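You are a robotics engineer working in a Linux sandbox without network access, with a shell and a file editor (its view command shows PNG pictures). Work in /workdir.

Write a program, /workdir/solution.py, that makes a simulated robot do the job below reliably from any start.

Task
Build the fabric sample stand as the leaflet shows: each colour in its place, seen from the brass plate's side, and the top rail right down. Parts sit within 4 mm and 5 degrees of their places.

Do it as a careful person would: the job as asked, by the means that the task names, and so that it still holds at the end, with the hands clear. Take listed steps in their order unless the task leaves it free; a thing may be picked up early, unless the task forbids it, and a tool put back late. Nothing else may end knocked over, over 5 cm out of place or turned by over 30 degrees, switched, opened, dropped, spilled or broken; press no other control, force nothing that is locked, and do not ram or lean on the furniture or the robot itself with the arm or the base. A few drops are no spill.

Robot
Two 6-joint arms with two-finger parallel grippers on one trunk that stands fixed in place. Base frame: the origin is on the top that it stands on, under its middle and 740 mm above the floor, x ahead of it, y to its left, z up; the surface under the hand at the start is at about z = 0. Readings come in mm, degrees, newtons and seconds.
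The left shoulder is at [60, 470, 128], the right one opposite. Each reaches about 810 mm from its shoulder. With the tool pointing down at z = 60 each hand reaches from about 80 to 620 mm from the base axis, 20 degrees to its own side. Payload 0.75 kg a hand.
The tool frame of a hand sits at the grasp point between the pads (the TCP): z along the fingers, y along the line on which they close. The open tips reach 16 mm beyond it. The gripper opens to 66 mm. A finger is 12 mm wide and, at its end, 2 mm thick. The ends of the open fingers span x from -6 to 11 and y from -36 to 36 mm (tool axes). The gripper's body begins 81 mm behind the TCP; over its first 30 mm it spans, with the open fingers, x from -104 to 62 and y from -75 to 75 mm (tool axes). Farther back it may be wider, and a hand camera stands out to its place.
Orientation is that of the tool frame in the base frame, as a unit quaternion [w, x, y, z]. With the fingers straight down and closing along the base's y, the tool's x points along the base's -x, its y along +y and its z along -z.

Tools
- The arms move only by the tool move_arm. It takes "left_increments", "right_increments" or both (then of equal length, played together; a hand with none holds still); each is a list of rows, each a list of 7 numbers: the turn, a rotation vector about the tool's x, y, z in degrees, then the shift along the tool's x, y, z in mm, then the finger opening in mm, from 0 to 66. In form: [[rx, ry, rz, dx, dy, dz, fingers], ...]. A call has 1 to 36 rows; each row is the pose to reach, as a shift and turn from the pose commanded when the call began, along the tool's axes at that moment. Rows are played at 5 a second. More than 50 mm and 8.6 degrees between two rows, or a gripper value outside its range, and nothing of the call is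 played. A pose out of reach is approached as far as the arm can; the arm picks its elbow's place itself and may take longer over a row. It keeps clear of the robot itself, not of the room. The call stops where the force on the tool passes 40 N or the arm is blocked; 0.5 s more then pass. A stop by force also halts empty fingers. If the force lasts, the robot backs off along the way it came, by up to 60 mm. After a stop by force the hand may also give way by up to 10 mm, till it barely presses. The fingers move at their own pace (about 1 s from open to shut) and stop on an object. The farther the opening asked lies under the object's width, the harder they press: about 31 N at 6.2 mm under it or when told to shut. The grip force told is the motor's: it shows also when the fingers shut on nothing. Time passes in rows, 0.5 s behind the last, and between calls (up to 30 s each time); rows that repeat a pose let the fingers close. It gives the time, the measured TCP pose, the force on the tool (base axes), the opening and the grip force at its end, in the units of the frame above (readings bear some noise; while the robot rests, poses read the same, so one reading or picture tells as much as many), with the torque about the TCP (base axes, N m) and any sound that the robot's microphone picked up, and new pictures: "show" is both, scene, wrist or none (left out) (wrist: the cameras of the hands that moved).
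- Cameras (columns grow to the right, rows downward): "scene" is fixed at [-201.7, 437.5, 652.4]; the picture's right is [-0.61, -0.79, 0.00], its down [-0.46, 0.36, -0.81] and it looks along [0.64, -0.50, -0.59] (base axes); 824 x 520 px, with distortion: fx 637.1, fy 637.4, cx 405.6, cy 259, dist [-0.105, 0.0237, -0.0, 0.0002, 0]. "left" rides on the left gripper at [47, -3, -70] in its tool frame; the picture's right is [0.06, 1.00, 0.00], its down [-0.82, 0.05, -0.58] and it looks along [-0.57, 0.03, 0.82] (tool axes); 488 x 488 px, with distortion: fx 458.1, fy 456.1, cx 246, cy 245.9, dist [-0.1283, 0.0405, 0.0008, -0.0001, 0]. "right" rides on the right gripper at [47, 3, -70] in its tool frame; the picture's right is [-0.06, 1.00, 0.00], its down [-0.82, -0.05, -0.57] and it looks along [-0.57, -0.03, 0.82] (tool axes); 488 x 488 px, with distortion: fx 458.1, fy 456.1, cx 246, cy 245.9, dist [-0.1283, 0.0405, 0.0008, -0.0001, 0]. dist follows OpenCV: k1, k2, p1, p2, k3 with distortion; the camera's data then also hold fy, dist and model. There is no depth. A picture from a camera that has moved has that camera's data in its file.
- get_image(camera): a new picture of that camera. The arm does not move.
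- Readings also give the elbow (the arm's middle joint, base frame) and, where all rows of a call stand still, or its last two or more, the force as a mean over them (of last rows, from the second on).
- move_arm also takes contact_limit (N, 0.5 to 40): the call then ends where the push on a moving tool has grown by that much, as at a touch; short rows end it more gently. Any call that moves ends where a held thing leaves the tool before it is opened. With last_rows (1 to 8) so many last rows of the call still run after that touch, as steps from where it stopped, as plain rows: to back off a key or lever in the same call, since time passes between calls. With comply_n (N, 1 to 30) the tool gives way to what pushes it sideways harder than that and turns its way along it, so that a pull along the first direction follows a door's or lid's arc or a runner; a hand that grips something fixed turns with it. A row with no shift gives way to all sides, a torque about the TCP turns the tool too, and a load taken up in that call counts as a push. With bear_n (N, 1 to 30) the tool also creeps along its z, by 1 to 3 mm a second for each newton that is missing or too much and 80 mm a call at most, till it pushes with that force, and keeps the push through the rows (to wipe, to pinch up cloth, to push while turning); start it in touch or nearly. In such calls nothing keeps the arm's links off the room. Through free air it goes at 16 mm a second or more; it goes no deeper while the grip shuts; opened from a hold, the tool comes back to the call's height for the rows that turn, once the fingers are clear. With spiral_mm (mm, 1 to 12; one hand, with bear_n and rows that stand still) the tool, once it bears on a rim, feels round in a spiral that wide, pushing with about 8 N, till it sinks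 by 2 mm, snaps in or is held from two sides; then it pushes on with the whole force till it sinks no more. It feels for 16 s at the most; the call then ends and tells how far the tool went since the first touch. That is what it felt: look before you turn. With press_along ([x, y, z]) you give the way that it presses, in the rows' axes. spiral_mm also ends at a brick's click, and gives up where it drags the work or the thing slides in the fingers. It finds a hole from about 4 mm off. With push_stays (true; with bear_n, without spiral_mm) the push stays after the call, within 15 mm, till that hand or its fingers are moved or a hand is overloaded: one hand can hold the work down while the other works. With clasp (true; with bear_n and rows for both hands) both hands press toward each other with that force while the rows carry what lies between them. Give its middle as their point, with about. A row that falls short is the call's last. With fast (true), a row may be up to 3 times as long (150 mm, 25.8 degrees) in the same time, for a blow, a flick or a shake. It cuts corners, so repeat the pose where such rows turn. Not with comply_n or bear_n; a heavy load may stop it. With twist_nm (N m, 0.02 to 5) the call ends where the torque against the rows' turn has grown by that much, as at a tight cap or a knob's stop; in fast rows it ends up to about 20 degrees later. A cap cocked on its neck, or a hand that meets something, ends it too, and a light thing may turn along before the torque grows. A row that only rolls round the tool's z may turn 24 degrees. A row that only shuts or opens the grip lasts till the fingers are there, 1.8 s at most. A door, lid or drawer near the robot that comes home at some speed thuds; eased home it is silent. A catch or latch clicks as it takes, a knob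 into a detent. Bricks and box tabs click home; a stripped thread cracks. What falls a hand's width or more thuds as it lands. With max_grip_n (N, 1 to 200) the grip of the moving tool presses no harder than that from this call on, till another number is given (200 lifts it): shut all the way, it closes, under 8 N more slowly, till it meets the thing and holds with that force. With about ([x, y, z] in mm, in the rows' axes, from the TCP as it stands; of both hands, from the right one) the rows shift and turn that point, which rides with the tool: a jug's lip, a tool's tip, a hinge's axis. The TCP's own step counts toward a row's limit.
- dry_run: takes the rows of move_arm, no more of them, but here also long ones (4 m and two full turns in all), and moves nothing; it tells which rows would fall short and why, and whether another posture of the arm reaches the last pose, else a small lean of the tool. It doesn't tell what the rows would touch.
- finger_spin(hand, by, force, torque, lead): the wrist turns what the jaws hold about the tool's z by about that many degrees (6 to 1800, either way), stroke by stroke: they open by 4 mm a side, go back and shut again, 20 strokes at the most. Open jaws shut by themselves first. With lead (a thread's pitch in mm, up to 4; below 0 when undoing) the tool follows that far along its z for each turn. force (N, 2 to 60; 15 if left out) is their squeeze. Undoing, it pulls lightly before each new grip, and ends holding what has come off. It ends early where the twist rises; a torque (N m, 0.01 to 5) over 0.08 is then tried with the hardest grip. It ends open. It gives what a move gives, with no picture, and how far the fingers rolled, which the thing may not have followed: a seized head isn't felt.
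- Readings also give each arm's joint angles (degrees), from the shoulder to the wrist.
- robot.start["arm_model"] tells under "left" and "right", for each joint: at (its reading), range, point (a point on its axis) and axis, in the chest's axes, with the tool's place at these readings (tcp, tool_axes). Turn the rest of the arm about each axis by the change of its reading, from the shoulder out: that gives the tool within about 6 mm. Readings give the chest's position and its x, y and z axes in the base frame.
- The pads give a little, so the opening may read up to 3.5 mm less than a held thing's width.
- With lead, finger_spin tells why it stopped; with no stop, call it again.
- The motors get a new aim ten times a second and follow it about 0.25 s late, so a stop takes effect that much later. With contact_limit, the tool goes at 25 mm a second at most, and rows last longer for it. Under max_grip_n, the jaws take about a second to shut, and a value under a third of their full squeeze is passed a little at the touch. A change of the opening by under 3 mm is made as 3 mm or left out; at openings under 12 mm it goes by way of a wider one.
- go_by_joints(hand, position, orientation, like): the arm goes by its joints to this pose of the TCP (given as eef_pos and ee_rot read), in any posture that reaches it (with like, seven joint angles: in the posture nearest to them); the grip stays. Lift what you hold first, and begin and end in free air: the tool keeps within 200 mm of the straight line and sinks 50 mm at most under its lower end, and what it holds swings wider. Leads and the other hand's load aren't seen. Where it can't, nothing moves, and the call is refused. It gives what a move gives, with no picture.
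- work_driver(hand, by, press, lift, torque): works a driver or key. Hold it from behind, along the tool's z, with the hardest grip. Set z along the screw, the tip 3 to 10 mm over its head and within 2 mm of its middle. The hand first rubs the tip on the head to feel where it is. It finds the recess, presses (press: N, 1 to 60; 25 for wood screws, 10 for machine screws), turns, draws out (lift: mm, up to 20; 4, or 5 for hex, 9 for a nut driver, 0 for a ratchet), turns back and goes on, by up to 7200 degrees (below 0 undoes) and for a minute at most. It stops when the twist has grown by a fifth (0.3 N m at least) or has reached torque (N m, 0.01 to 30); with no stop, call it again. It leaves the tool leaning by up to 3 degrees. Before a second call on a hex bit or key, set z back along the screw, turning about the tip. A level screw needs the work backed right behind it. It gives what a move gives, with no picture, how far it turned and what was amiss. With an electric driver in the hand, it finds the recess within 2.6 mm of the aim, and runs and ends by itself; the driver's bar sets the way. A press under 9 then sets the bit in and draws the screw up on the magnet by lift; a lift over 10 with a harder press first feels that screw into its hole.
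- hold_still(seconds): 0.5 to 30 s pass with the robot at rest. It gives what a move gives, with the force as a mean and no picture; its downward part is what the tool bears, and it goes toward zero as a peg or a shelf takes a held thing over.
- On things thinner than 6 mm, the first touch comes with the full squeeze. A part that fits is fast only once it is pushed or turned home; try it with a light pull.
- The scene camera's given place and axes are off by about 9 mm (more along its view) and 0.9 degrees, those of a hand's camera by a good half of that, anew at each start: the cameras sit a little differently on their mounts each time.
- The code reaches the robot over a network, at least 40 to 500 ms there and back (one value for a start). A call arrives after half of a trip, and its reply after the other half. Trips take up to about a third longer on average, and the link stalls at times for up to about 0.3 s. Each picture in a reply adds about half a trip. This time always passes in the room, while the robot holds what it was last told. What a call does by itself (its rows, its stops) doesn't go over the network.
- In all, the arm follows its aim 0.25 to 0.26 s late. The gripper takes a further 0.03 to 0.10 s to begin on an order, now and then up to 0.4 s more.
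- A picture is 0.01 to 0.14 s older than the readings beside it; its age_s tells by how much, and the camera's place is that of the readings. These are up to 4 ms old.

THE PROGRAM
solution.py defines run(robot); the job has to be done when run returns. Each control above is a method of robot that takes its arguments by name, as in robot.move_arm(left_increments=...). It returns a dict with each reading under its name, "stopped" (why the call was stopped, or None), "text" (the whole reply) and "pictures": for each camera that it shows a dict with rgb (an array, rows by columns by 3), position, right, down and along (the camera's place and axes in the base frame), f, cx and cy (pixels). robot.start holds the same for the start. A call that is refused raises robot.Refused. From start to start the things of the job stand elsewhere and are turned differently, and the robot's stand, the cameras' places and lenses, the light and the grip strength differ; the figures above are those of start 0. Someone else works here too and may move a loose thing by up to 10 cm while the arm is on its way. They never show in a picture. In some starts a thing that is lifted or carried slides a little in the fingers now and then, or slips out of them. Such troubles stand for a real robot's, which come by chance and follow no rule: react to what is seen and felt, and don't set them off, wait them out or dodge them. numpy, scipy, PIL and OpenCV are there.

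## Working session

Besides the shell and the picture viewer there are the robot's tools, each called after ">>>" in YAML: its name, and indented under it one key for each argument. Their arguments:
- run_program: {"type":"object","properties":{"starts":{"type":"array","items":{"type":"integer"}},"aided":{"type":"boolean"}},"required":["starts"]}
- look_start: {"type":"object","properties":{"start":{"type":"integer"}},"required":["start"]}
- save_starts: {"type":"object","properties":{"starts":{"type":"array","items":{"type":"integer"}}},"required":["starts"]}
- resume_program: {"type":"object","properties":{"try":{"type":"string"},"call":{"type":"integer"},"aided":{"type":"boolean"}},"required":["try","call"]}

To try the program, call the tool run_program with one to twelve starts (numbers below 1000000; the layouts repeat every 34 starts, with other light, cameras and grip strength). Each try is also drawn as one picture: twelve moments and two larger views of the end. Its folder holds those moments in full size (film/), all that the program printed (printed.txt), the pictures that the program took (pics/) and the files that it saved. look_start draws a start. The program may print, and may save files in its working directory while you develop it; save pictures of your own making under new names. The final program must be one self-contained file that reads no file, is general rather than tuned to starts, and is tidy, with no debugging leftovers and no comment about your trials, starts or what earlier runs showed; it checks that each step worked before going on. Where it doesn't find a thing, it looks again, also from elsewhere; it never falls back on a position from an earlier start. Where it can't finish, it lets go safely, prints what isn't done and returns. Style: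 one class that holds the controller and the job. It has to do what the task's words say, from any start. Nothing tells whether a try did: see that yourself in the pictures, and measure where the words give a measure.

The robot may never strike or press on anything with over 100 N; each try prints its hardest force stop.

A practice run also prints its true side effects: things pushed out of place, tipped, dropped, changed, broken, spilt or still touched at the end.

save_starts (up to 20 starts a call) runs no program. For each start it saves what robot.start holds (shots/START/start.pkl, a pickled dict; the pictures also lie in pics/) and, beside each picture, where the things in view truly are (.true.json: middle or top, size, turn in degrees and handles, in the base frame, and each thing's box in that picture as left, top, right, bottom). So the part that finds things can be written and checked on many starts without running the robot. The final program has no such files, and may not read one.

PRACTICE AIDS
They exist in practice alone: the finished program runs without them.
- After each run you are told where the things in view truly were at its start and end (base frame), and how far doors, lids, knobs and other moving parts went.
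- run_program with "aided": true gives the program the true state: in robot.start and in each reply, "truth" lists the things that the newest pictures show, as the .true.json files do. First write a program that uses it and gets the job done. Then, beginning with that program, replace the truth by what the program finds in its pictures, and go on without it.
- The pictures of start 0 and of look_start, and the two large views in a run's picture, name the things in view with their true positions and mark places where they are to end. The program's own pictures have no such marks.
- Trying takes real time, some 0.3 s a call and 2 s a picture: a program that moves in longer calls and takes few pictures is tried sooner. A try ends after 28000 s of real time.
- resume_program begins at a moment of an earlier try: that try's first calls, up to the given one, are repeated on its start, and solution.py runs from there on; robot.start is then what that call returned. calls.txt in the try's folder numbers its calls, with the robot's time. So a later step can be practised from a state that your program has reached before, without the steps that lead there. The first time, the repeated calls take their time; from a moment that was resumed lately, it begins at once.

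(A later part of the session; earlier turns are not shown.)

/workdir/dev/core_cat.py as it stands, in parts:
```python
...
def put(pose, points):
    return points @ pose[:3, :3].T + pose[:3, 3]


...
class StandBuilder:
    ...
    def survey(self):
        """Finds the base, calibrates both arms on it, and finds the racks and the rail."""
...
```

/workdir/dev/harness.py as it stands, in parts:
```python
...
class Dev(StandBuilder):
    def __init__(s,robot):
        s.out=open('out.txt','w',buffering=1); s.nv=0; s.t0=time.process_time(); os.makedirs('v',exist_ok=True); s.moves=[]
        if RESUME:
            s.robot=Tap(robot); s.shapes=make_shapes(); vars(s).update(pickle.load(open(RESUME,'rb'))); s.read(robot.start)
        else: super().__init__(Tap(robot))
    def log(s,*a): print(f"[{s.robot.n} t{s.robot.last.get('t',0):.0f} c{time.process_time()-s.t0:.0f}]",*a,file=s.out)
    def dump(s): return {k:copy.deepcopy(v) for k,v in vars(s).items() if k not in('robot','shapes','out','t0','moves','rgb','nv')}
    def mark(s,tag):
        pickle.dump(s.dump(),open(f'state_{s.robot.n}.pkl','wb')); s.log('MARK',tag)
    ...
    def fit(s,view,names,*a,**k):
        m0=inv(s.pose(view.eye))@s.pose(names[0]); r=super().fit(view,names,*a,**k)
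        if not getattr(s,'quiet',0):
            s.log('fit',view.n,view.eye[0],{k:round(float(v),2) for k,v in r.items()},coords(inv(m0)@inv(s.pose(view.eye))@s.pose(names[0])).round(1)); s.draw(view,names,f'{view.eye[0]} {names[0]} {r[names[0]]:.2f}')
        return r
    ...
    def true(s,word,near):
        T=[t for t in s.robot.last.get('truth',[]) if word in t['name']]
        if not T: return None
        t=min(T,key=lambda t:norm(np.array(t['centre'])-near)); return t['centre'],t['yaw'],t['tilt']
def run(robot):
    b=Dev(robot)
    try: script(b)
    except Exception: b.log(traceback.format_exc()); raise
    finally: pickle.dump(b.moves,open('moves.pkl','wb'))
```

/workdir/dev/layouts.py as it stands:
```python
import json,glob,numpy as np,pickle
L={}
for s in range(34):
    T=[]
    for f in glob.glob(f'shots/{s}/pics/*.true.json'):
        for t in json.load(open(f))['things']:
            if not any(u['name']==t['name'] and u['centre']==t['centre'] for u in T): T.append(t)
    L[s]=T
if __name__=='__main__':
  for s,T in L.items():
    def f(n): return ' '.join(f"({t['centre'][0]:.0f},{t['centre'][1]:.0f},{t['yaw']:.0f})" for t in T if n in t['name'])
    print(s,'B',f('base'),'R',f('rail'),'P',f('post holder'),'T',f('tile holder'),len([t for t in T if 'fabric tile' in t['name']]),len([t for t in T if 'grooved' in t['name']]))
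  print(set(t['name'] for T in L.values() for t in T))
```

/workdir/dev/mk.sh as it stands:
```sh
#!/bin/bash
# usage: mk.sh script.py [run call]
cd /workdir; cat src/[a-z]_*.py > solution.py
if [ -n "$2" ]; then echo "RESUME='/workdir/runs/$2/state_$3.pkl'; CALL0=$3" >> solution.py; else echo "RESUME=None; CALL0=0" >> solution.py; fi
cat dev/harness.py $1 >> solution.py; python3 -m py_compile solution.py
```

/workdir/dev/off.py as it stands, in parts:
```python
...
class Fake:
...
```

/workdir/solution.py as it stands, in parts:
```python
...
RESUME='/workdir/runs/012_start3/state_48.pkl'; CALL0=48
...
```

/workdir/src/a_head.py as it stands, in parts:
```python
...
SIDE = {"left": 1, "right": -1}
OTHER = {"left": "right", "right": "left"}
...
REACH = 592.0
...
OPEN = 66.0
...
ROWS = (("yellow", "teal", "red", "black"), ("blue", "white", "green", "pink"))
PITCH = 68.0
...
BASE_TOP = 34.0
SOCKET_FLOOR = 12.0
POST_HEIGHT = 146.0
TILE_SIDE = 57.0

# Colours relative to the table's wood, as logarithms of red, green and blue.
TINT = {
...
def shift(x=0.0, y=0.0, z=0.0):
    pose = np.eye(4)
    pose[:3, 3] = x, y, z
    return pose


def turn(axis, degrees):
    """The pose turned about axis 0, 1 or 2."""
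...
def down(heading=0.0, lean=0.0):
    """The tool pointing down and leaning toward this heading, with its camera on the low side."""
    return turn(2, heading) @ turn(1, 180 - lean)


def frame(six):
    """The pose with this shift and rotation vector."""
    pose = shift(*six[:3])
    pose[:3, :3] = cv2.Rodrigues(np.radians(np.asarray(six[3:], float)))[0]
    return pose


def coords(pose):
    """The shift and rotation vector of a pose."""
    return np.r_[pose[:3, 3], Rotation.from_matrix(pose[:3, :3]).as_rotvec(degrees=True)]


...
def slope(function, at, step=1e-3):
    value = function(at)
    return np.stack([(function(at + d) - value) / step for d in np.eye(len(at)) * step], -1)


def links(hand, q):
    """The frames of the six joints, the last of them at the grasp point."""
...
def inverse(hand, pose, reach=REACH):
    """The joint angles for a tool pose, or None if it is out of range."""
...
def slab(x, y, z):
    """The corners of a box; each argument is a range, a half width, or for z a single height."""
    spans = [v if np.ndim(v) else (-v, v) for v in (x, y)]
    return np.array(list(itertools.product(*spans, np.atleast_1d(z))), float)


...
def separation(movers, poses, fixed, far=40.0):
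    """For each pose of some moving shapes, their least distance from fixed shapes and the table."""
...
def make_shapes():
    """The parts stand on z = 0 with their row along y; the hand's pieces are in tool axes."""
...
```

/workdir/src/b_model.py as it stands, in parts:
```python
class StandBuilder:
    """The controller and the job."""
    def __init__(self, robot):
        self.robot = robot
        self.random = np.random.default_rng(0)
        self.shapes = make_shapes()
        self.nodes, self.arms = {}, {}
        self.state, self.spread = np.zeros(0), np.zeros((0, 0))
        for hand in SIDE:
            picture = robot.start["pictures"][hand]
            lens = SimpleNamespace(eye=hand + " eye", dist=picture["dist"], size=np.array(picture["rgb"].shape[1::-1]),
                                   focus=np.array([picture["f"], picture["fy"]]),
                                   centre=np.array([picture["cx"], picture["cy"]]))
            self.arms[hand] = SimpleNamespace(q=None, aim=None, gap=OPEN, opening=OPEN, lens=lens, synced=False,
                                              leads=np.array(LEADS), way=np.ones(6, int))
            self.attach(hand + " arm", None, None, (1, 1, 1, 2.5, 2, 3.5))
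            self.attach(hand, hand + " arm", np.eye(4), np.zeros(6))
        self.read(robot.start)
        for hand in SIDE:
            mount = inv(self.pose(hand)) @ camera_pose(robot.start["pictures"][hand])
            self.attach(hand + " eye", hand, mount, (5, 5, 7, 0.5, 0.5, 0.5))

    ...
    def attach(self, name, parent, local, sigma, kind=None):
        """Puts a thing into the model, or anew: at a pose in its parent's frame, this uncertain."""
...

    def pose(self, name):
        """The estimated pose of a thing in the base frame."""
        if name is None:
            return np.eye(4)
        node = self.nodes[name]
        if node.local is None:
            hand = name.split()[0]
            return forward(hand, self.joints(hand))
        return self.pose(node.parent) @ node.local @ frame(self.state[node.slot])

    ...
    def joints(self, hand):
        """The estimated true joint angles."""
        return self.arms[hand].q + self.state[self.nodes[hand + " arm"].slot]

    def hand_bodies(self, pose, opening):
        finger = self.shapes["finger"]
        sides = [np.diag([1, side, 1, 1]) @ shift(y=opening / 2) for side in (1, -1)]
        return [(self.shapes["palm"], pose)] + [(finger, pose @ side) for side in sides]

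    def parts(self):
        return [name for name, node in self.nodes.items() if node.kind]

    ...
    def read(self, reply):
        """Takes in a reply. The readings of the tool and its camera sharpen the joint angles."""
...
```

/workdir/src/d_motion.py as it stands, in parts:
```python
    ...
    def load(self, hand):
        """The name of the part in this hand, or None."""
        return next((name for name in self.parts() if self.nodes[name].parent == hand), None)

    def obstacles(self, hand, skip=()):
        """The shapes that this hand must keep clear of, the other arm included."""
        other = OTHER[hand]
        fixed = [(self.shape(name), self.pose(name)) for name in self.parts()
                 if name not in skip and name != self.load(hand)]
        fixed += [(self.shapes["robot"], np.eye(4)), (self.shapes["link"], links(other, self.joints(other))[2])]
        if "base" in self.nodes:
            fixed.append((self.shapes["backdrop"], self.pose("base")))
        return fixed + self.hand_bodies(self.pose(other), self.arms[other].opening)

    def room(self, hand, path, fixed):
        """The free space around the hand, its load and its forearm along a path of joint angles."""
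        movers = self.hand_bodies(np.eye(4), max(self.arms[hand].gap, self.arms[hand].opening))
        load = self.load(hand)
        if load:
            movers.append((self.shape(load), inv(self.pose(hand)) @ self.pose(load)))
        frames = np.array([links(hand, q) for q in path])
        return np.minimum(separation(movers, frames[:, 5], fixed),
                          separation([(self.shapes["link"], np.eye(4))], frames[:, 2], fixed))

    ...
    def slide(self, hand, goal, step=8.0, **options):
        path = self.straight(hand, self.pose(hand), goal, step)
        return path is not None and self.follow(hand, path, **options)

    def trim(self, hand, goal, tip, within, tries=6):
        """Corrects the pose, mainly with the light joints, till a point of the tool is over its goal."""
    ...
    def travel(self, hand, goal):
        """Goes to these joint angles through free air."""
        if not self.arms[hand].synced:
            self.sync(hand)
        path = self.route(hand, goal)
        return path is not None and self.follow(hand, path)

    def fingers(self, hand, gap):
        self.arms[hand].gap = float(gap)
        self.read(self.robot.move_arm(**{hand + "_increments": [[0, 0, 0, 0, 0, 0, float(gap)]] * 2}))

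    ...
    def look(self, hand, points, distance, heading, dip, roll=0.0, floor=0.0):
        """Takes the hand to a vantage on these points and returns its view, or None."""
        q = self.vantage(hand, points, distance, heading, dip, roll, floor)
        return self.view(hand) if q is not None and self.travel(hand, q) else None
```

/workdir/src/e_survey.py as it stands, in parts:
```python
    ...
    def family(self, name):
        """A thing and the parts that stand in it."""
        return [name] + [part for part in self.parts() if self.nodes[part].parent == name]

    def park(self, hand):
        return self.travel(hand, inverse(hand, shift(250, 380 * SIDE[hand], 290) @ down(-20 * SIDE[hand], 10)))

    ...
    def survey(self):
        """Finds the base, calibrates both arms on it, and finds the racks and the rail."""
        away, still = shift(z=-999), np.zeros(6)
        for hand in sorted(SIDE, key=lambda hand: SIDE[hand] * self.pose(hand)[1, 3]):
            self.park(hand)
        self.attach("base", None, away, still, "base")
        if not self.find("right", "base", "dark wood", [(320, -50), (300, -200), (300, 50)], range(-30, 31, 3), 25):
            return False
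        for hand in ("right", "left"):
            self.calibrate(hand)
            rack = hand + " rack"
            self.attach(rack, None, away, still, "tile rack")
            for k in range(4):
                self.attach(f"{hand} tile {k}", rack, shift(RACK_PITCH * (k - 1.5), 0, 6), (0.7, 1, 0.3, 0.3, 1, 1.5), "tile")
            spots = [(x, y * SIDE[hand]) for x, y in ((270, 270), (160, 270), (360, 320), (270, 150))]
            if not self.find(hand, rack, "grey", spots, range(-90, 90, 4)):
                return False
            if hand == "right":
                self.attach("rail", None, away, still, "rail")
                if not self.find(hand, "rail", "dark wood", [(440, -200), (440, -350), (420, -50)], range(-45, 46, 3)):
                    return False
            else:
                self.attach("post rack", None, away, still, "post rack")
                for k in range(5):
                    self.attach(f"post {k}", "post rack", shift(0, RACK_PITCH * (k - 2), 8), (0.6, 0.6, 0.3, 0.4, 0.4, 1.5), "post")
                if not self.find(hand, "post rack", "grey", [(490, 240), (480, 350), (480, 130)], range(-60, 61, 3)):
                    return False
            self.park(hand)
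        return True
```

View /workdir/dev/a.png

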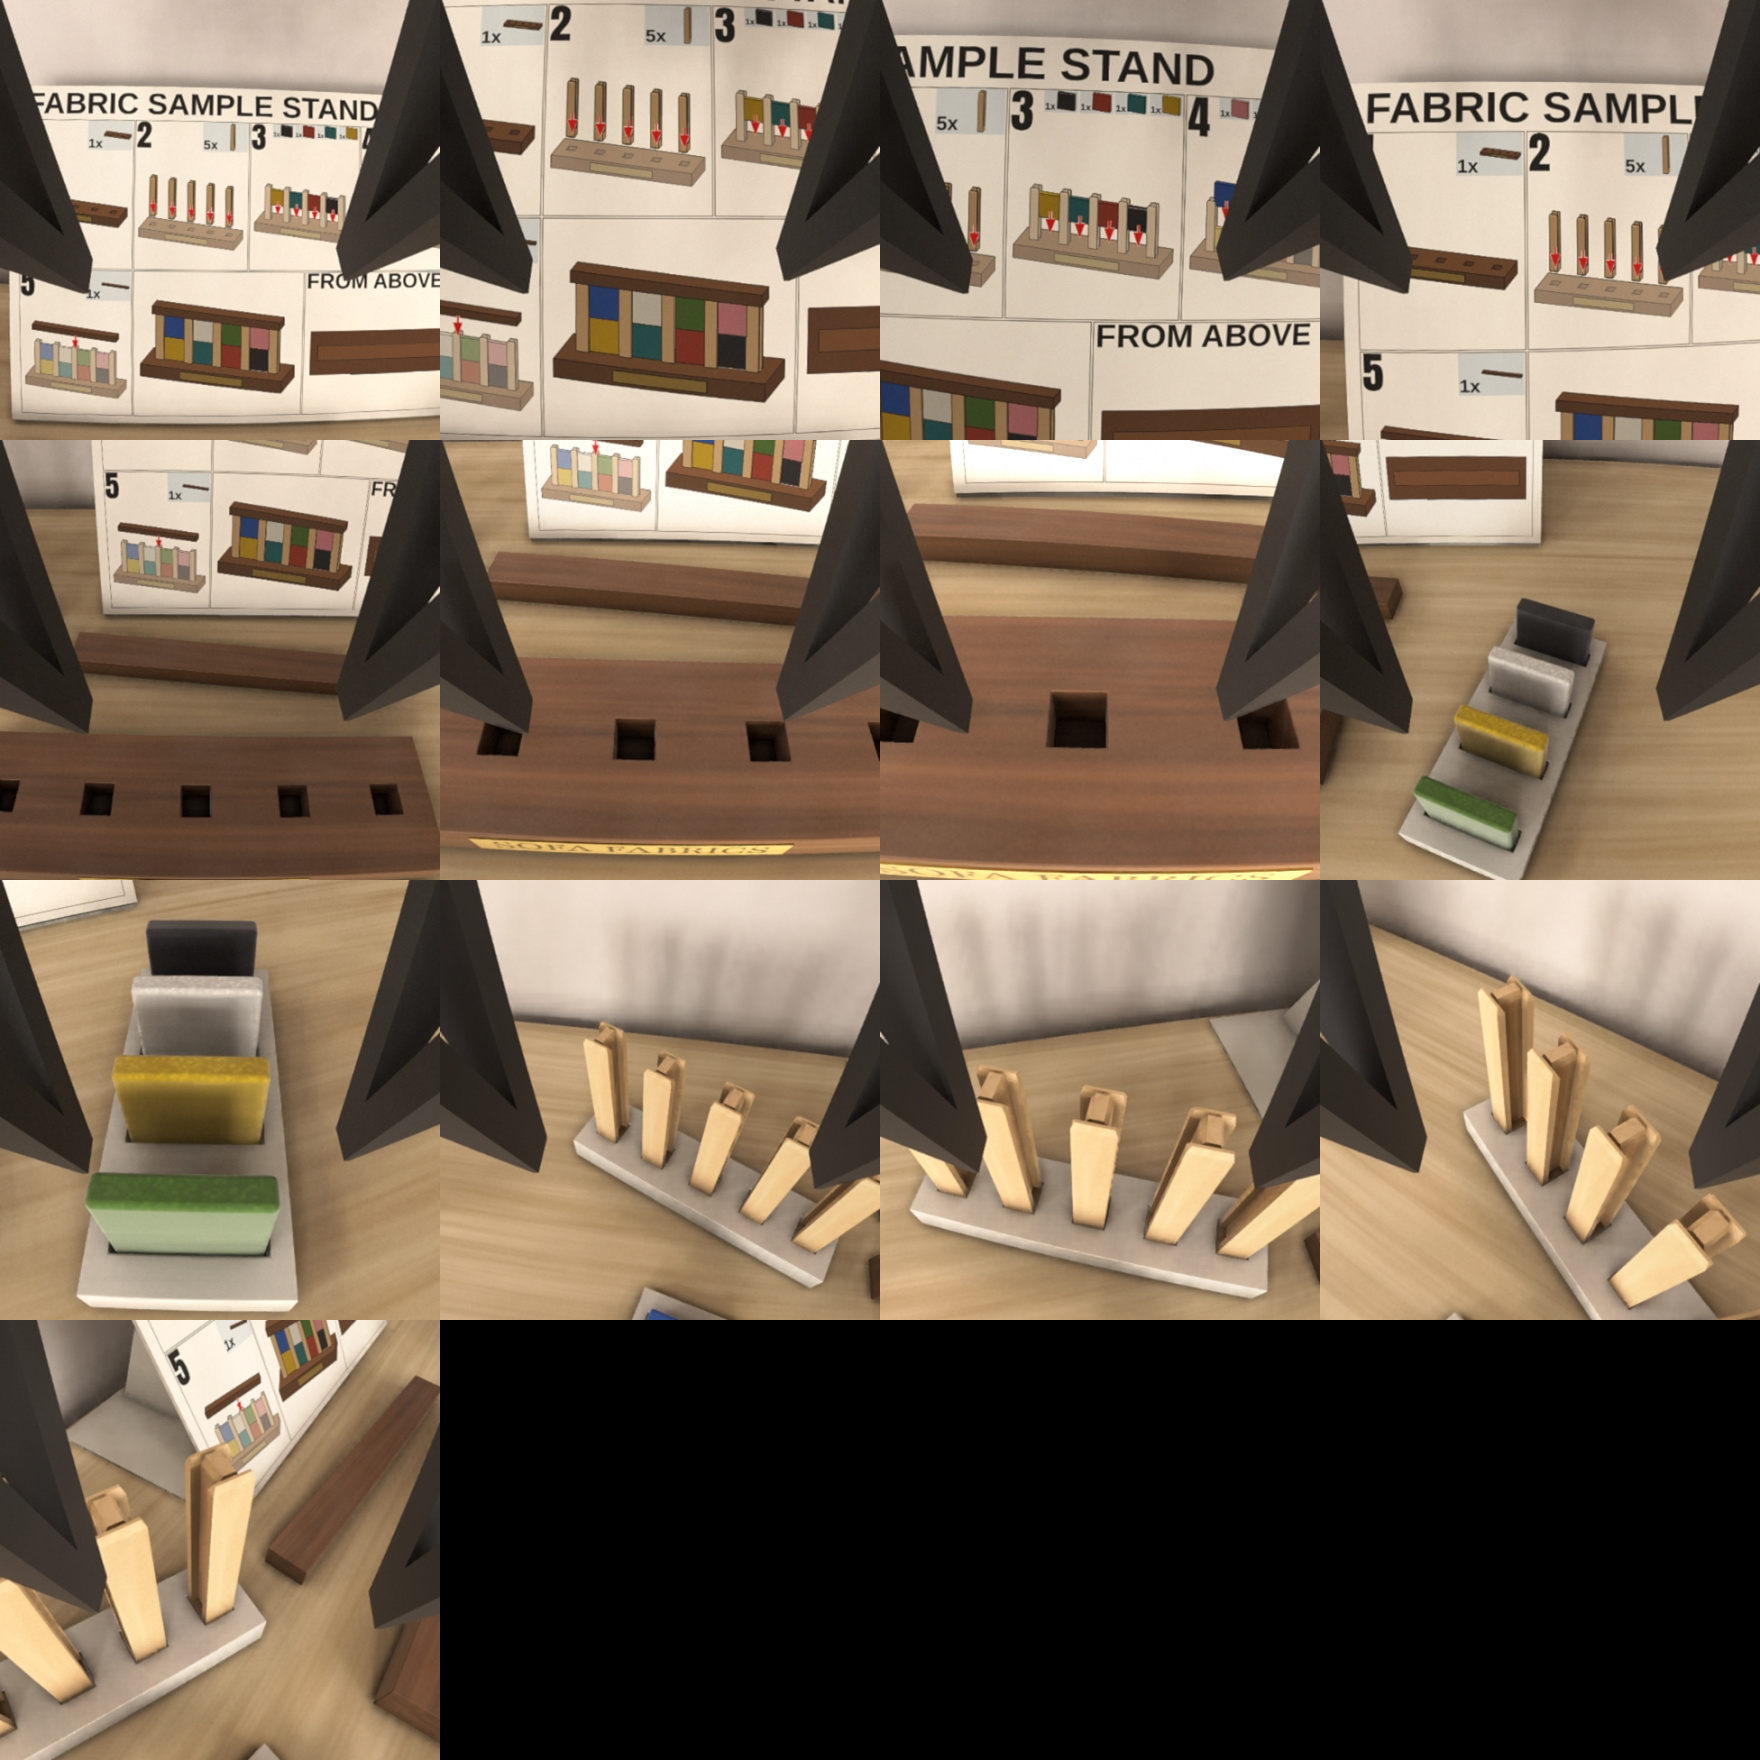

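```bash
cd /workdir && python3 - <<'EOF'
import re
p='src/a_head.py'; s=open(p).read()
s=s.replace('''TILE_SIDE = 57.0
''','''TILE_SIDE = 57.0
RAIL_POCKET = 10.0
''')
s+='''

def make_grips():
    """The ways to hold each kind of part: the tool's pose in its frame, its width there, and a cost."""
    def grip(tool, width, cost):
        return SimpleNamespace(tool=tool, width=width, cost=cost)

    post = [grip(shift(z=POST_HEIGHT - 18) @ down(heading, lean) @ shift(z=-back), 22 if heading % 180 else 20,
                 abs(lean - 20) / 150 + back / 20)
            for heading, lean, back in itertools.product((0, 90, 180, 270), (-45, 0, 15, 25, 35, 45, 60), (0, 8))
            if heading % 180 or abs(lean) > 20]
    tile = [grip(shift(z=TILE_SIDE - 8) @ turn(2, heading) @ shift(x=along) @ down(0, lean), 12, lean / 200 + abs(along) / 100)
            for heading, lean, along in itertools.product((90, 270), (0, 10, 20, 30, 40), (-6, 0))]
    rail = [grip(shift(z=21) @ down(heading, lean), 34, lean / 100) for heading in (90, 270) for lean in (0, 10, 20, 30)]
    return {"post": post, "tile": tile, "rail": rail}
'''
open(p,'w').write(s)

p='src/b_model.py'; s=open(p).read()
s=s.replace("self.shapes = make_shapes()\n","self.shapes, self.grips = make_shapes(), make_grips()\n")
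s=s.replace('''    def pose(self, name):
''','''    def loosen(self, name, sigma, axes=None):
        """Adds to the uncertainty of a thing's pose, along its own axes or those of the given pose."""
        offset = np.eye(4) if axes is None else inv(axes) @ self.pose(name)
        rates = slope(lambda six: coords(inv(offset) @ frame(six) @ offset), np.zeros(6)) * sigma
        slot = self.nodes[name].slot
        self.spread[slot, slot] += rates @ rates.T

    def pose(self, name):
''')
open(p,'w').write(s)

p='src/d_motion.py'; s=open(p).read()
old=s[s.index('    def obstacles'):s.index('    def room')]
new='''    def scenery(self, skip):
        """The shapes of all that stands still, but for one part."""
        fixed = [(self.shape(name), self.pose(name)) for name in self.parts() if name != skip]
        return fixed + [(self.shapes["robot"], np.eye(4)), (self.shapes["backdrop"], self.pose("base"))]

    def arm_bodies(self, hand):
        forearm = self.shapes["link"], links(hand, self.joints(hand))[2]
        return [forearm, *self.hand_bodies(self.pose(hand), self.arms[hand].opening)]

    def obstacles(self, hand):
        return self.scenery(self.load(hand)) + self.arm_bodies(OTHER[hand])

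'''
s=s.replace(old,new)
open(p,'w').write(s)

p='src/e_survey.py'; s=open(p).read()
s=s.replace('''        for hand in sorted(SIDE, key=lambda hand: SIDE[hand] * self.pose(hand)[1, 3]):
            self.park(hand)
        self.attach("base", None, away, still, "base")
''','''        self.attach("base", None, away, still, "base")
        for hand in sorted(SIDE, key=lambda hand: SIDE[hand] * self.pose(hand)[1, 3]):
            self.park(hand)
''')
open(p,'w').write(s)

p='dev/harness.py'; s=open(p).read()
s=s.replace("s.shapes=make_shapes();","s.shapes=make_shapes(); s.grips=make_grips();").replace("('robot','shapes',","('robot','shapes','grips',")
open(p,'w').write(s)
EOF
cat > src/f_handling.py <<'EOF'

    # ------------------------------------------------------------------ handling parts

    def ways(self, name, seat):
        """For each hand and grip that can serve a seat: the cost, and how low the hand can bring the part."""
        pose, fixed, found = self.pose(seat.parent) @ seat.local, self.scenery(name), {}
        heights = np.r_[np.arange(seat.rim + 20, 0, -4), 0]
        for index, grip in enumerate(self.grips[self.nodes[name].kind]):
            tools = np.array([shift(z=height) @ pose @ grip.tool for height in heights])
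            hands = [hand for hand in SIDE if inverse(hand, tools[0]) is not None]
            if not hands:
                continue
            bodies = self.hand_bodies(np.eye(4), grip.width) + self.hand_bodies(np.eye(4), grip.width + 12)[1:]
            free = np.cumprod(separation(bodies, tools, fixed, 10) > 2.5).sum()
            if not free or heights[free - 1] > seat.fall:
                continue
            for hand in hands:
                postures = [inverse(hand, tool) for tool in (tools[0], tools[free - 1], backed_off(tools[free - 1]))]
                if all(q is not None for q in postures):
                    q = np.array(postures)
                    cost = (max(0, 65 - q[:, 2].min()) / 60 + max(0, 30 - q[:, 4].min()) / 30
                            + np.abs(q[:, (3, 5)]).sum(1).max() / 600 + heights[free - 1] / 150)
                    found[hand, index] = cost + grip.cost / 2, heights[free - 1]
        return found

    def plan(self, name, seat, stops):
        """The next move of a part toward its seat: hand, grip, seat and the height of letting go, or None.

        Where no hand can do it in one move, the part goes to one of the stops first.
        """
        node = self.nodes[name]
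        source = self.ways(name, make_seat(None, self.pose(name), rim=16))
        goals = [(turned, self.ways(name, turned)) for turned in both_ways(seat)]

        def moves(start, ends):
            return [(start[way][0] + end[way][0] + target.cost, way, target, end[way][1])
                    for target, end in ends for way in start.keys() & end.keys()]

        options = moves(source, goals)
        for stop in stops if source else ():
            if any(cost < 2.2 for cost, *_ in options):
                break
            ends = [(turned, self.ways(name, turned)) for turned in both_ways(stop)]
            onward = min((cost for cost, *_ in moves(ends[0][1], goals)), default=None)
            if onward is not None:
                options += [(1 + (cost + onward) / 2, *rest) for cost, *rest in moves(source, ends)]
        if not options:
            return None
        _, (hand, index), target, height = min(options, key=lambda option: option[0])
        return hand, self.grips[node.kind][index], target, height

    def approach(self, hand, hover, goal):
        """Goes to a pose from which the hand is to work toward the goal; the other arm makes room."""
        path = [inverse(hand, pose, REACH + 8) for pose in (hover, goal)]
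        if any(q is None for q in path):
            return False
        bodies = self.arm_bodies(OTHER[hand])
        frames = np.array([links(hand, q) for q in path])
        gaps = (separation(self.hand_bodies(np.eye(4), OPEN), frames[:, 5] + shift(z=99) - np.eye(4),
                           [(shape, shift(z=99) @ pose) for shape, pose in bodies]), self.room(hand, path[:1], bodies))
        if np.concatenate(gaps).min() > 35 and self.travel(hand, path[0]):
            return True
        self.park(OTHER[hand])
        return self.travel(hand, path[0])

    def holds(self, hand, grip):
        return -5 < self.arms[hand].opening - grip.width < 3

    def take(self, hand, name, grip):
        """Picks a part up. False if it is not where it was last seen, or if the fingers miss it."""
        goal = self.pose(name) @ grip.tool
        self.arms[hand].gap = OPEN
        if not self.approach(hand, backed_off(goal), goal):
            return False
        names = self.family(self.nodes[name].parent or name)
        self.loosen(names[0], np.multiply((1, 1, 0.2, 0, 0, 0.3), 0.3 if names[0] == "base" else 2), shift(*goal[:3, 3]))
        if self.fit(self.view(hand), names)[name] < 0.55:
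            return False
        goal = self.pose(name) @ grip.tool
        self.fingers(hand, grip.width + 14)
        self.slide(hand, goal @ shift(z=-34))
        self.trim(hand, goal @ shift(z=-34), np.zeros(3), 1.5)
        self.slide(hand, goal)
        self.trim(hand, goal, np.zeros(3), 1.0, 3)
        if norm(self.pose(hand)[:3, 3] - goal[:3, 3]) < 5:
            self.fingers(hand, 0)
        if not self.holds(hand, grip):
            self.let_go(hand, grip)
            return False
        slip = coords(inv(self.pose(hand)) @ goal) * (1, 0, 1, 0, 1, 0)
        self.attach(name, hand, frame(slip) @ inv(grip.tool), np.zeros(6))
        self.loosen(name, (1, 0.3, 1, 0.3, 1.5, 0.3), self.pose(hand))
        self.slide(hand, shift(z=38) @ self.pose(hand), 4)
        return True

    def let_go(self, hand, grip):
        self.fingers(hand, grip.width + 12)
        self.slide(hand, backed_off(self.pose(hand)))
        self.arms[hand].gap = OPEN

    def watch(self, hand, name, view, slack):
        """Measures where a held part is against the stand, allowing that it has slid by the slack."""
        self.loosen("base", (0.3, 0.3, 0, 0, 0, 0.05))
        self.fit(view, self.family("base"))
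        for give in sorted({slack, 5}):
            self.loosen(name, np.multiply((1, 0, 1, 0, 1, 0), give), self.pose(hand))
            if self.fit(view, [name], 0.6)[name]:
                return True
        return False

    def leave(self, hand, name, grip, seat, lowest):
        """Brings a held part into a seat, watched by the other hand's camera. False if it did not go in."""
        other, shape = OTHER[hand], self.shape(name)

        def tool(height):
            return shift(z=height) @ self.pose(seat.parent) @ seat.local @ inv(self.pose(name)) @ self.pose(hand)

        def height():
            return self.pose(hand)[2, 3] - tool(0)[2, 3]

        def line_up():
            self.trim(hand, tool(seat.rim + 5), (inv(self.pose(hand)) @ self.pose(name))[:3, 3], 0.6)

        if not self.approach(hand, tool(seat.rim + 25), tool(lowest)) or not self.holds(hand, grip):
            return False
        front = slab(0, shape.high[1] + 4, (seat.rim + 3, seat.rim + 30, seat.rim + 20 + shape.high[2] / 2))
        points = front + (self.pose(seat.parent) @ seat.local)[:3, 3] - (shape.high[0] + 4, 0, 0)
        for swing in (40, 55, 25, 45):
            view = self.look(other, points, 260 + 0.8 * shape.high[1], SIDE[hand] * swing, 24)
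            if not self.holds(hand, grip):
                return False
            if view is None or not self.watch(hand, name, view, 5):
                continue
            self.fit(self.view(hand), [name], 0.5)
            self.slide(hand, tool(seat.rim + 5), 5)
            line_up()
            if not self.watch(hand, name, self.view(other), 0.5):
                continue
            line_up()
            self.slide(hand, tool(max(seat.rim - 15, -3)), 3, learn=False)
            if height() < max(seat.rim - 8, 3):
                break
            self.slide(hand, tool(seat.rim + 20), 4, learn=False)
        else:
            return False
        self.slide(hand, tool(lowest or -3), 3, learn=False)
        self.attach(name, seat.parent, seat.local, (0.5, 0.5, 1, 0.5, 0.5, 1))
        self.let_go(hand, grip)
        self.loosen("base", (0.3, 0.3, 0, 0, 0, 0.05))
        return self.fit(self.view(other), self.family(seat.parent or name))[name] > 0.55
EOF
python3 - <<'EOF'
p='/workdir/src/a_head.py'; s=open(p).read()
s+='''

def make_seat(parent, local, rim=0.0, fall=0.0, cost=0.0):
    """A place for a part, which enters it at the height of the rim and may slide down the last of the fall."""
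    return SimpleNamespace(parent=parent, local=local, rim=rim, fall=fall, cost=cost)


def both_ways(seat):
    return seat, make_seat(seat.parent, seat.local @ turn(2, 180), seat.rim, seat.fall, seat.cost + 0.6)


def backed_off(tool):
    return shift(z=15) @ tool @ shift(z=-45)
'''
open(p,'w').write(s)
EOF
cat > dev/t6.py <<'EOF'
exec(open('dev/off.py').read())
from layouts import L
import time
st=pickle.load(open('shots/3/start.pkl','rb'))
BY={0:(335,-100),1:(335,-100),4:(335,-100),10:(335,-100),3:(285,0),16:(285,0),21:(335,0),22:(335,-50),9:(335,-50),11:(335,-50),13:(335,0),32:(295,0)}
def scene(s):
    b=StandBuilder(Fake(st)); z=np.zeros(6); T=L[s]
    b.attach('base',None,shift(*BY[s]),z,'base')
    P=sorted([t for t in T if 'grooved' in t['name']],key=lambda t:t['centre'][1]); 
    c=np.array(P[2]['centre'][:2]); b.attach('post rack',None,shift(*c)@turn(2,(P[2]['yaw']+180)%180-90),z,'post rack')
    for k in range(5): b.attach(f'post {k}','post rack',shift(0,48*(k-2),8),z,'post')
    for h in SIDE:
        P=[t for t in T if 'fabric' in t['name'] and t['centre'][1]*SIDE[h]>0]; c=np.mean([t['centre'][:2] for t in P],0)
        b.attach(h+' rack',None,shift(*c)@turn(2,(P[0]['yaw']+180)%180-90),z,'tile rack')
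        for k in range(4): b.attach(f'{h} tile {k}',h+' rack',shift(48*(k-1.5),0,6),z,'tile')
    t=[t for t in T if 'rail' in t['name']][0]; b.attach('rail',None,shift(*t['centre'][:2])@turn(2,(t['yaw']+180)%180-90),z,'rail')
    return b
def desc(g):
    z=g.tool[:3,2]; return f"lean {math.degrees(math.acos(-z[2])):.0f} x{g.tool[:2,0].round(1)} p{g.tool[:3,3].round()}"
def go(b,name,seat,stops):
    for _ in range(3):
        t=time.time(); p=b.plan(name,seat,stops)
        if p is None: print('  ',name,'NO PLAN'); b.attach(name,seat.parent,seat.local,np.zeros(6)); return
        h,g,tg,low=p; q=inverse(h,shift(z=tg.rim+20)@b.pose(tg.parent)@tg.local@g.tool); b.attach(name,tg.parent,tg.local,np.zeros(6))
        print('  ',name,h,desc(g),'to',coords(b.pose(name)).round()[[0,1,2,5]],'fall',low,q.round(),f'{time.time()-t:.1f}s')
        if norm(tg.local[:3,3]-seat.local[:3,3])<1: return
for s in map(int,sys.argv[1:]):
    b=scene(s); print(s,BY[s])
    S=[make_seat('base',shift(0,PITCH*k,SOCKET_FLOOR),22) for k in range(-2,3)]
    for k in range(5): go(b,f'post {4-k}',S[k],S[k+1:])
    N=dict(red='left tile 0',pink='left tile 1',teal='left tile 2',blue='left tile 3',green='right tile 0',yellow='right tile 1',white='right tile 2',black='right tile 3')
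    stops=[make_seat(None,shift(BY[s][0]-130,y)) for y in(0,-60,60)]
    for r,row in enumerate(ROWS):
        for k,c in enumerate(row):
            z=BASE_TOP+TILE_SIDE*r; rim=158-z; go(b,N[c],make_seat('base',shift(0,PITCH*(1.5-k),z),rim,rim-25),stops)
    go(b,'rail',make_seat('base',shift(z=148),10),[])
EOF
python3 dev/t6.py 0 3 22 21 11
```

```text
0 (335, -100)
   post 4 left lean 35 x[-0.8  0. ] p[  0.   0. 128.] to [335. -32.  12.   0.] fall 0 [ 72.  37.  51. -33.  82.  74.] 2.0s
   post 4 right lean 15 x[-0. -1.] p[  0.   0. 128.] to [ 335. -236.   12.    0.] fall 0 [ 34.  -5. 106.  13.  71. -60.] 0.7s
   post 3 left lean 35 x[-0.8  0. ] p[  0.   0. 128.] to [335. -32.  12.   0.] fall 0 [ 72.  37.  51. -33.  82.  74.] 1.4s
   post 3 right lean 15 x[-0. -1.] p[  0.   0. 128.] to [ 335. -168.   12.    0.] fall 0 [ 42.   3.  96.  12.  71. -51.] 0.7s
   post 2 left lean 35 x[-0.8  0. ] p[  0.   0. 128.] to [335. -32.  12.   0.] fall 0 [ 72.  37.  51. -33.  82.  74.] 1.0s
   post 2 right lean 15 x[-0. -1.] p[  0.   0. 128.] to [ 335. -100.   12.    0.] fall 0 [ 49.  12.  84.  10.  72. -43.] 0.7s
   post 1 left lean 35 x[-0.8  0. ] p[  0.   0. 128.] to [335. -32.  12.   0.] fall 0 [ 72.  37.  51. -33.  82.  74.] 0.8s
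   post 0 left lean 35 x[-0.8  0. ] p[  0.   0. 128.] to [335.  36.  12.   0.] fall 0 [ 70.  21.  76. -34.  72.  78.] 0.7s
   right tile 1 right lean 30 x[-0.  -0.9] p[ 0.  0. 49.] to [335.   2.  34.   0.] fall 72.0 [ 54.  21.  67.  19.  69. -40.] 0.4s
   left tile 2 left lean 40 x[0.  0.8] p[ 0.  0. 49.] to [335. -66.  34.   0.] fall 76.0 [ 56.  28.  60.  24.  60. -40.] 0.4s
   left tile 0 left lean 0 x[0. 1.] p[ 0.  0. 49.] to [205.   0.   0.   0.] fall 0.0 [ 73.  31.  76.   0.  73. -17.] 0.7s
   left tile 0 right lean 0 x[-0. -1.] p[ 0.  0. 49.] to [ 335. -134.   34.    0.] fall 44.0 [ 51.  15.  70.   0.  95. -39.] 0.5s
   right tile 3 right lean 0 x[-0. -1.] p[ 0.  0. 49.] to [ 335. -202.   34.    0.] fall 44.0 [ 44.   5.  84.   0.  91. -46.] 0.5s
   left tile 3 left lean 30 x[0.  0.9] p[ 0.  0. 49.] to [335.   2.  91.   0.] fall 15.0 [ 53.  20.  68.  19.  68. -40.] 0.3s
   right tile 2 right lean 10 x[-0. -1.] p[ 0.  0. 49.] to [335. -66.  91.   0.] fall 0.0 [ 53.  21.  62.   6.  89. -36.] 0.4s
   right tile 0 right lean 0 x[-0. -1.] p[ 0.  0. 49.] to [ 335. -134.   91.    0.] fall 0.0 [ 51.  15.  70.   0.  95. -39.] 0.4s
   left tile 1 left lean 0 x[0. 1.] p[ 0.  0. 49.] to [205.   0.   0.   0.] fall 0.0 [ 73.  31.  76.   0.  73. -17.] 0.6s
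   left tile 1 right lean 0 x[-0. -1.] p[ 0.  0. 49.] to [ 335. -202.   91.    0.] fall 0.0 [ 44.   5.  84.   0.  91. -46.] 0.4s
   rail right lean 0 x[-0. -1.] p[ 0.  0. 21.] to [ 335. -100.  148.    0.] fall 0 [ 53.  21.  67.   0.  92. -37.] 0.1s
3 (285, 0)
   post 4 left lean 45 x[0.  0.7] p[  0.   0. 128.] to [ 285. -136.   12.    0.] fall 0 [ 64.  34.  60.  25.  47. -37.] 0.8s
   post 3 left lean 35 x[0.  0.8] p[  0.   0. 128.] to [285. -68.  12.   0.] fall 0 [ 62.  25.  71.  19.  54. -35.] 0.8s
   post 2 left lean 15 x[0. 1.] p[  0.   0. 128.] to [285.   0.  12.   0.] fall 0 [ 62.  24.  67.   7.  76. -29.] 0.7s
   post 1 left lean 15 x[0. 1.] p[  0.   0. 128.] to [285.  68.  12.   0.] fall 0 [ 57.  12.  85.   9.  71. -35.] 0.8s
   post 0 left lean 15 x[0. 1.] p[  0.   0. 128.] to [285. 136.  12.   0.] fall 0 [ 51.   1.  99.  10.  69. -41.] 0.8s
   right tile 1 right lean 30 x[-0.  -0.9] p[ 0.  0. 49.] to [285. 102.  34.   0.] fall 72.0 [ 65.  38.  38.  13.  77. -25.] 0.5s
   left tile 2 left lean 10 x[0. 1.] p[ 0.  0. 49.] to [285.  34.  34.   0.] fall 60.0 [ 61.  21.  62.   5.  88. -29.] 0.6s
   left tile 0 left lean 30 x[0.  0.9] p[ 0.  0. 49.] to [285. -34.  34.   0.] fall 72.0 [ 61.  21.  67.  15.  66. -32.] 0.6s
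   right tile 3 right lean 0 x[-0. -1.] p[ 0.  0. 49.] to [ 285. -102.   34.    0.] fall 44.0 [ 59.  14.  71.   0.  94. -31.] 0.7s
   left tile 3 left lean 10 x[0. 1.] p[ 0.  0. 49.] to [285. 102.  91.   0.] fall 0.0 [ 56.   8.  80.   6.  83. -34.] 0.6s
   right tile 2 right lean 20 x[-0.  -0.9] p[ 0.  0. 49.] to [285.  34.  91.   0.] fall 11.0 [ 63.  28.  52.   9.  82. -27.] 0.4s
   right tile 0 right lean 10 x[-0. -1.] p[ 0.  0. 49.] to [285. -34.  91.   0.] fall 0.0 [ 61.  21.  62.   5.  88. -29.] 0.4s
   left tile 1 left lean 40 x[0.  0.8] p[ 0.  0. 49.] to [ 285. -102.   91.    0.] fall 19.0 [ 63.  29.  57.  20.  58. -32.] 0.4s
   rail right lean 20 x[-0.  -0.9] p[ 0.  0. 21.] to [285.   0. 148.   0.] fall 0 [ 61.  20.  70.  10.  72. -31.] 0.2s
22 (335, -50)
   post 4 left lean 60 x[0.  0.5] p[  0.   0. 128.] to [ 335. -186.   12.    0.] fall 0 [ 60.  46.  47.  43.  39. -51.] 0.8s
   post 3 left lean 45 x[0.  0.7] p[  0.   0. 128.] to [ 335. -118.   12.    0.] fall 0 [ 58.  36.  56.  29.  51. -42.] 0.8s
   post 2 left lean 35 x[0.  0.8] p[  0.   0. 128.] to [335. -50.  12.   0.] fall 0 [ 56.  27.  67.  22.  58. -41.] 0.6s
   post 1 left lean 25 x[0.  0.9] p[  0.   0. 128.] to [335.  18.  12.   0.] fall 0 [ 53.  20.  75.  16.  66. -41.] 0.8s
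   post 0 left lean 25 x[-0.9  0. ] p[  0.   0. 128.] to [335.  86.  12.   0.] fall 0 [ 64.  14.  84. -23.  72.  69.] 0.7s
   right tile 1 right lean 40 x[-0.  -0.8] p[ 0.  0. 49.] to [335.  52.  34.   0.] fall 76.0 [ 55.  25.  64.  25.  59. -42.] 0.4s
   left tile 2 left lean 20 x[0.  0.9] p[ 0.  0. 49.] to [335. -16.  34.   0.] fall 68.0 [ 57.  31.  47.  11.  85. -33.] 0.4s
   left tile 0 right lean 40 x[-0.  -0.8] p[ 0.  0. 49.] to [335. -84.  34.   0.] fall 76.0 [ 43.   4.  94.  34.  57. -59.] 0.4s
   right tile 3 right lean 0 x[-0. -1.] p[ 0.  0. 49.] to [ 335. -152.   34.    0.] fall 44.0 [ 49.  12.  75.   0.  93. -41.] 0.4s
   left tile 3 left lean 10 x[0. 1.] p[ 0.  0. 49.] to [335.  52.  91.   0.] fall 0.0 [ 54.  24.  58.   6.  90. -35.] 0.3s
   right tile 2 right lean 20 x[-0.  -0.9] p[ 0.  0. 49.] to [335. -16.  91.   0.] fall 11.0 [ 55.  24.  59.  12.  81. -36.] 0.3s
   right tile 0 right lean 10 x[-0. -1.] p[ 0.  0. 49.] to [335. -84.  91.   0.] fall 0.0 [ 52.  18.  67.   6.  87. -38.] 0.4s
   left tile 1 left lean 0 x[0. 1.] p[ 0.  0. 49.] to [205.   0.   0.   0.] fall 0.0 [ 73.  31.  76.   0.  73. -17.] 0.5s
   left tile 1 right lean 0 x[-0. -1.] p[ 0.  0. 49.] to [ 335. -152.   91.    0.] fall 0.0 [ 49.  12.  75.   0.  93. -41.] 0.4s
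   rail right lean 10 x[-0. -1.] p[ 0.  0. 21.] to [335. -50. 148.   0.] fall 0 [ 54.  23.  64.   6.  85. -36.] 0.1s
21 (335, 0)
   post 4 left lean 60 x[0.  0.5] p[  0.   0. 128.] to [ 335. -136.   12.    0.] fall 0 [ 58.  34.  67.  53.  35. -65.] 0.7s
   post 3 left lean 35 x[0.  0.8] p[  0.   0. 128.] to [335. -68.  12.   0.] fall 0 [ 57.  31.  61.  21.  60. -39.] 0.7s
   post 2 left lean 35 x[-0.8  0. ] p[  0.   0. 128.] to [335.   0.  12.   0.] fall 0 [ 71.  29.  64. -34.  77.  76.] 0.6s
   post 1 left lean 25 x[-0.9  0. ] p[  0.   0. 128.] to [335.  68.  12.   0.] fall 0 [ 65.  17.  79. -23.  74.  69.] 0.7s
   post 0 left lean 25 x[-0.9  0. ] p[  0.   0. 128.] to [335. 136.  12.   0.] fall 0 [ 60.   6.  95. -23.  68.  67.] 0.7s
   right tile 1 right lean 40 x[-0.  -0.8] p[ 0.  0. 49.] to [335. 102.  34.   0.] fall 76.0 [ 58.  36.  45.  22.  65. -35.] 0.4s
   left tile 2 left lean 20 x[0.  0.9] p[ 0.  0. 49.] to [335.  34.  34.   0.] fall 68.0 [ 53.  20.  65.  12.  79. -37.] 0.4s
   left tile 0 left lean 30 x[0.  0.9] p[ 0.  0. 49.] to [335. -34.  34.   0.] fall 72.0 [ 56.  27.  56.  17.  72. -36.] 0.6s
   right tile 3 right lean 0 x[-0. -1.] p[ 0.  0. 49.] to [ 335. -102.   34.    0.] fall 44.0 [ 53.  21.  62.   0.  98. -37.] 0.6s
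   left tile 3 left lean 10 x[0. 1.] p[ 0.  0. 49.] to [335. 102.  91.   0.] fall 0.0 [ 50.  15.  72.   6.  86. -40.] 0.5s
   right tile 2 right lean 30 x[-0.  -0.9] p[ 0.  0. 49.] to [335.  34.  91.   0.] fall 15.0 [ 56.  27.  56.  17.  72. -36.] 0.4s
   right tile 0 right lean 20 x[-0.  -0.9] p[ 0.  0. 49.] to [335. -34.  91.   0.] fall 11.0 [ 53.  20.  65.  12.  79. -37.] 0.4s
   left tile 1 left lean 40 x[0.  0.8] p[ 0.  0. 49.] to [ 335. -102.   91.    0.] fall 19.0 [ 58.  36.  45.  22.  65. -35.] 0.3s
   rail right lean 20 x[-0.  -0.9] p[ 0.  0. 21.] to [335.   0. 148.   0.] fall 0 [ 56.  27.  60.  11.  77. -35.] 0.1s
11 (335, -50)
   post 4 left lean 60 x[0.  0.5] p[  0.   0. 128.] to [ 335. -186.   12.    0.] fall 0 [ 60.  46.  47.  43.  39. -51.] 0.7s
   post 3 left lean 45 x[0.  0.7] p[  0.   0. 128.] to [ 335. -118.   12.    0.] fall 0 [ 58.  36.  56.  29.  51. -42.] 0.7s
   post 2 left lean 35 x[0.  0.8] p[  0.   0. 128.] to [335. -50.  12.   0.] fall 0 [ 56.  27.  67.  22.  58. -41.] 0.6s
   post 1 left lean 25 x[0.  0.9] p[  0.   0. 128.] to [335.  18.  12.   0.] fall 0 [ 53.  20.  75.  16.  66. -41.] 0.6s
   post 0 left lean 35 x[0.  0.8] p[  0.   0. 128.] to [335.  86.  12.   0.] fall 0 [ 44.   7.  97.  30.  54. -59.] 0.6s
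   right tile 1 right lean 40 x[-0.  -0.8] p[ 0.  0. 49.] to [335.  52.  34.   0.] fall 76.0 [ 55.  25.  64.  25.  59. -42.] 0.4s
   left tile 2 left lean 30 x[0.  0.9] p[ 0.  0. 49.] to [335. -16.  34.   0.] fall 72.0 [ 55.  24.  62.  18.  70. -38.] 0.4s
   left tile 0 left lean 40 x[0.  0.8] p[ 0.  0. 49.] to [335. -84.  34.   0.] fall 76.0 [ 57.  32.  53.  23.  62. -38.] 0.5s
   right tile 3 right lean 0 x[-0. -1.] p[ 0.  0. 49.] to [ 335. -152.   34.    0.] fall 44.0 [ 49.  12.  75.   0.  93. -41.] 0.4s
   left tile 3 left lean 10 x[0. 1.] p[ 0.  0. 49.] to [335.  52.  91.   0.] fall 0.0 [ 54.  24.  58.   6.  90. -35.] 0.4s
   right tile 2 right lean 20 x[-0.  -0.9] p[ 0.  0. 49.] to [335. -16.  91.   0.] fall 11.0 [ 55.  24.  59.  12.  81. -36.] 0.3s
   right tile 0 right lean 10 x[-0. -1.] p[ 0.  0. 49.] to [335. -84.  91.   0.] fall 0.0 [ 52.  18.  67.   6.  87. -38.] 0.4s
   left tile 1 left lean 0 x[0. 1.] p[ 0.  0. 49.] to [205.   0.   0.   0.] fall 0.0 [ 73.  31.  76.   0.  73. -17.] 0.8s
   left tile 1 right lean 0 x[-0. -1.] p[ 0.  0. 49.] to [ 335. -152.   91.    0.] fall 0.0 [ 49.  12.  75.   0.  93. -41.] 0.5s
   rail right lean 10 x[-0. -1.] p[ 0.  0. 21.] to [335. -50. 148.   0.] fall 0 [ 54.  23.  64.   6.  85. -36.] 0.1s
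```

```bash
cd /workdir && python3 - <<'EOF'
p='dev/harness.py'; s=open(p).read()
s=s.replace('''def run(robot):''','''    def tru(s,name):
        k=s.nodes[name].kind; w={'post':'grooved','tile':'fabric tile','rail':'top rail'}[k]; c=put(s.pose(name),(s.shape(name).low+s.shape(name).high)/2); t=s.true(w,c)
        return f'est {c.round(1)} {coords(s.pose(name))[3:].round(1)} true {t}'
    def rel(s,name):
        return coords(inv(s.pose(s.seat.parent)@s.seat.local)@s.pose(name)).round(1)
    def plan(s,name,*a,**k):
        r=super().plan(name,*a,**k)
        if r is None: s.log('NO PLAN',name)
        else: s.log('PLAN',name,r[0],'lean',round(math.degrees(math.acos(-r[1].tool[2,2]))),r[1].tool[:2,0].round(1),'to',coords(s.pose(r[2].parent)@r[2].local).round(),'fall',r[3])
        return r
    def take(s,hand,name,grip):
        s.seat=None; r=super().take(hand,name,grip); s.log('TAKE',name,r,s.arms[hand].opening,coords(grip.tool@inv(s.pose(hand))@s.pose(name)).round(1)); return r
    def leave(s,hand,name,grip,seat,lowest):
        s.seat=seat; s.held=name; r=super().leave(hand,name,grip,seat,lowest); s.log('LEAVE',name,r,s.rel(name),s.tru(name)); s.seat=None; return r
    def watch(s,hand,name,*a):
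        r=super().watch(hand,name,*a); s.log('  watch',r,'rel',s.rel(name),'slip',coords(inv(s.nodes[name].local)@inv(s.pose(hand))@s.pose(name)).round(1),s.tru(name)); return r
    def slide(s,hand,goal,*a,**k):
        r=super().slide(hand,goal,*a,**k)
        if getattr(s,'seat',None) and s.load(hand): s.log('  slid',s.rel(s.held),s.robot.last[hand+'_ft_force'],s.arms[hand].opening)
        return r
    def trim(s,hand,goal,tip,*a,**k):
        n=s.robot.n; r=super().trim(hand,goal,tip,*a,**k); s.log('  trim',s.robot.n-n,(put(s.pose(hand),tip)-put(goal,tip)).round(1),coords(s.pose(hand)@inv(goal))[3:].round(1)); return r
    def read(s,reply):
        for l in reply.get('text','').split('\\n'):
            if any(w in l.lower() for w in('sound','thud','click','left the','slip')) and hasattr(s,'out') and 'robot' in vars(s): s.log('HEARD',l[:200])
        return super().read(reply)
def run(robot):''')
open(p,'w').write(s)
EOF
cat > dev/s3.py <<'EOF'
def script(b):
    if not RESUME: b.survey(); b.mark('survey')
    S=[make_seat('base',shift(0,PITCH*k,SOCKET_FLOOR),22) for k in range(-2,3)]
    J=[(f'post {4-k}',S[k],S[k+1:]) for k in range(5)]
    N=dict(red='left tile 0',pink='left tile 1',teal='left tile 2',blue='left tile 3',green='right tile 0',yellow='right tile 1',white='right tile 2',black='right tile 3')
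    stops=[make_seat(None,shift(b.pose('base')[0,3]-130,y)) for y in(0,-60,60)]
    for r,row in enumerate(ROWS):
        for k,c in enumerate(row):
            z=BASE_TOP+TILE_SIDE*r; rim=158-z; J.append((N[c],make_seat('base',shift(0,PITCH*(1.5-k),z),rim,rim-25),stops))
    for name,seat,stops in J:
        while norm((b.pose(name)-b.pose('base')@seat.local)[:3,3])>6:
            h,g,tg,low=b.plan(name,seat,stops)
            if not(b.take(h,name,g) and b.leave(h,name,g,tg,low)): return
            b.mark(name)
EOF
dev/mk.sh dev/s3.py 012_start3 48
```

```text
(no output)
```

>>> resume_program:
  try: "012_start3"
  call: 48
  aided: true

```text
start 3: the program ran to its end; ended at 889 s after 316 calls; force stops 0; side effects: none; picture: runs/015_start3/film.png
truly, at the start (base frame, mm): grooved post middle [477.0, 391.0, 81.0], turned -96.0 degrees; grooved post middle [472.0, 344.0, 81.0], turned -96.0 degrees; grooved post middle [468.0, 296.0, 81.0], turned -96.0 degrees; grooved post middle [463.0, 248.0, 81.0], turned -96.0 degrees; grooved post middle [458.0, 200.0, 81.0], turned -96.0 degrees; fabric tile middle [259.0, -265.0, 34.0], turned -123.0 degrees; fabric tile middle [284.0, 239.0, 34.0], turned -95.0 degrees; fabric tile middle [188.0, 248.0, 34.0], turned -95.0 degrees; fabric tile middle [340.0, -317.0, 34.0], turned -123.0 degrees; fabric tile middle [332.0, 235.0, 34.0], turned -95.0 degrees; fabric tile middle [299.0, -291.0, 34.0], turned -123.0 degrees; fabric tile middle [219.0, -239.0, 34.0], turned -123.0 degrees; fabric tile middle [236.0, 243.0, 34.0], turned -95.0 degrees; top rail middle [424.0, -185.0, 10.0], turned -93.0 degrees; tile holder middle [279.0, -278.0, 10.0], turned -123.0 degrees; post holder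 middle [468.0, 296.0, 14.0], turned -96.0 degrees
truly, at the end (base frame, mm): grooved post middle [285.0, -136.0, 85.0], turned -90.0 degrees; grooved post middle [285.0, -67.0, 85.0], turned -90.0 degrees; grooved post middle [285.0, 1.0, 85.0], turned -90.0 degrees; grooved post middle [285.0, 68.0, 85.0], turned -90.0 degrees; grooved post middle [285.0, 136.0, 85.0], turned -90.0 degrees; fabric tile middle [285.0, 103.0, 62.0], turned -90.0 degrees; fabric tile middle [285.0, 34.0, 62.0], turned -90.0 degrees; fabric tile middle [285.0, -33.0, 62.0], turned -90.0 degrees; fabric tile middle [285.0, -101.0, 62.0], turned -90.0 degrees; fabric tile middle [285.0, 103.0, 119.0], turned -90.0 degrees; fabric tile middle [285.0, 34.0, 119.0], turned -90.0 degrees; fabric tile middle [285.0, -33.0, 119.0], turned -90.0 degrees; fabric tile middle [285.0, -101.0, 119.0], turned -90.0 degrees; top rail middle [424.0, -185.0, 10.0], turned -93.0 degrees; sample stand base middle [285.0, 0.0, 17.0], turned -90.0 degrees; tile holder middle [273.0, -277.0, 10.0], turned -124.0 degrees
```

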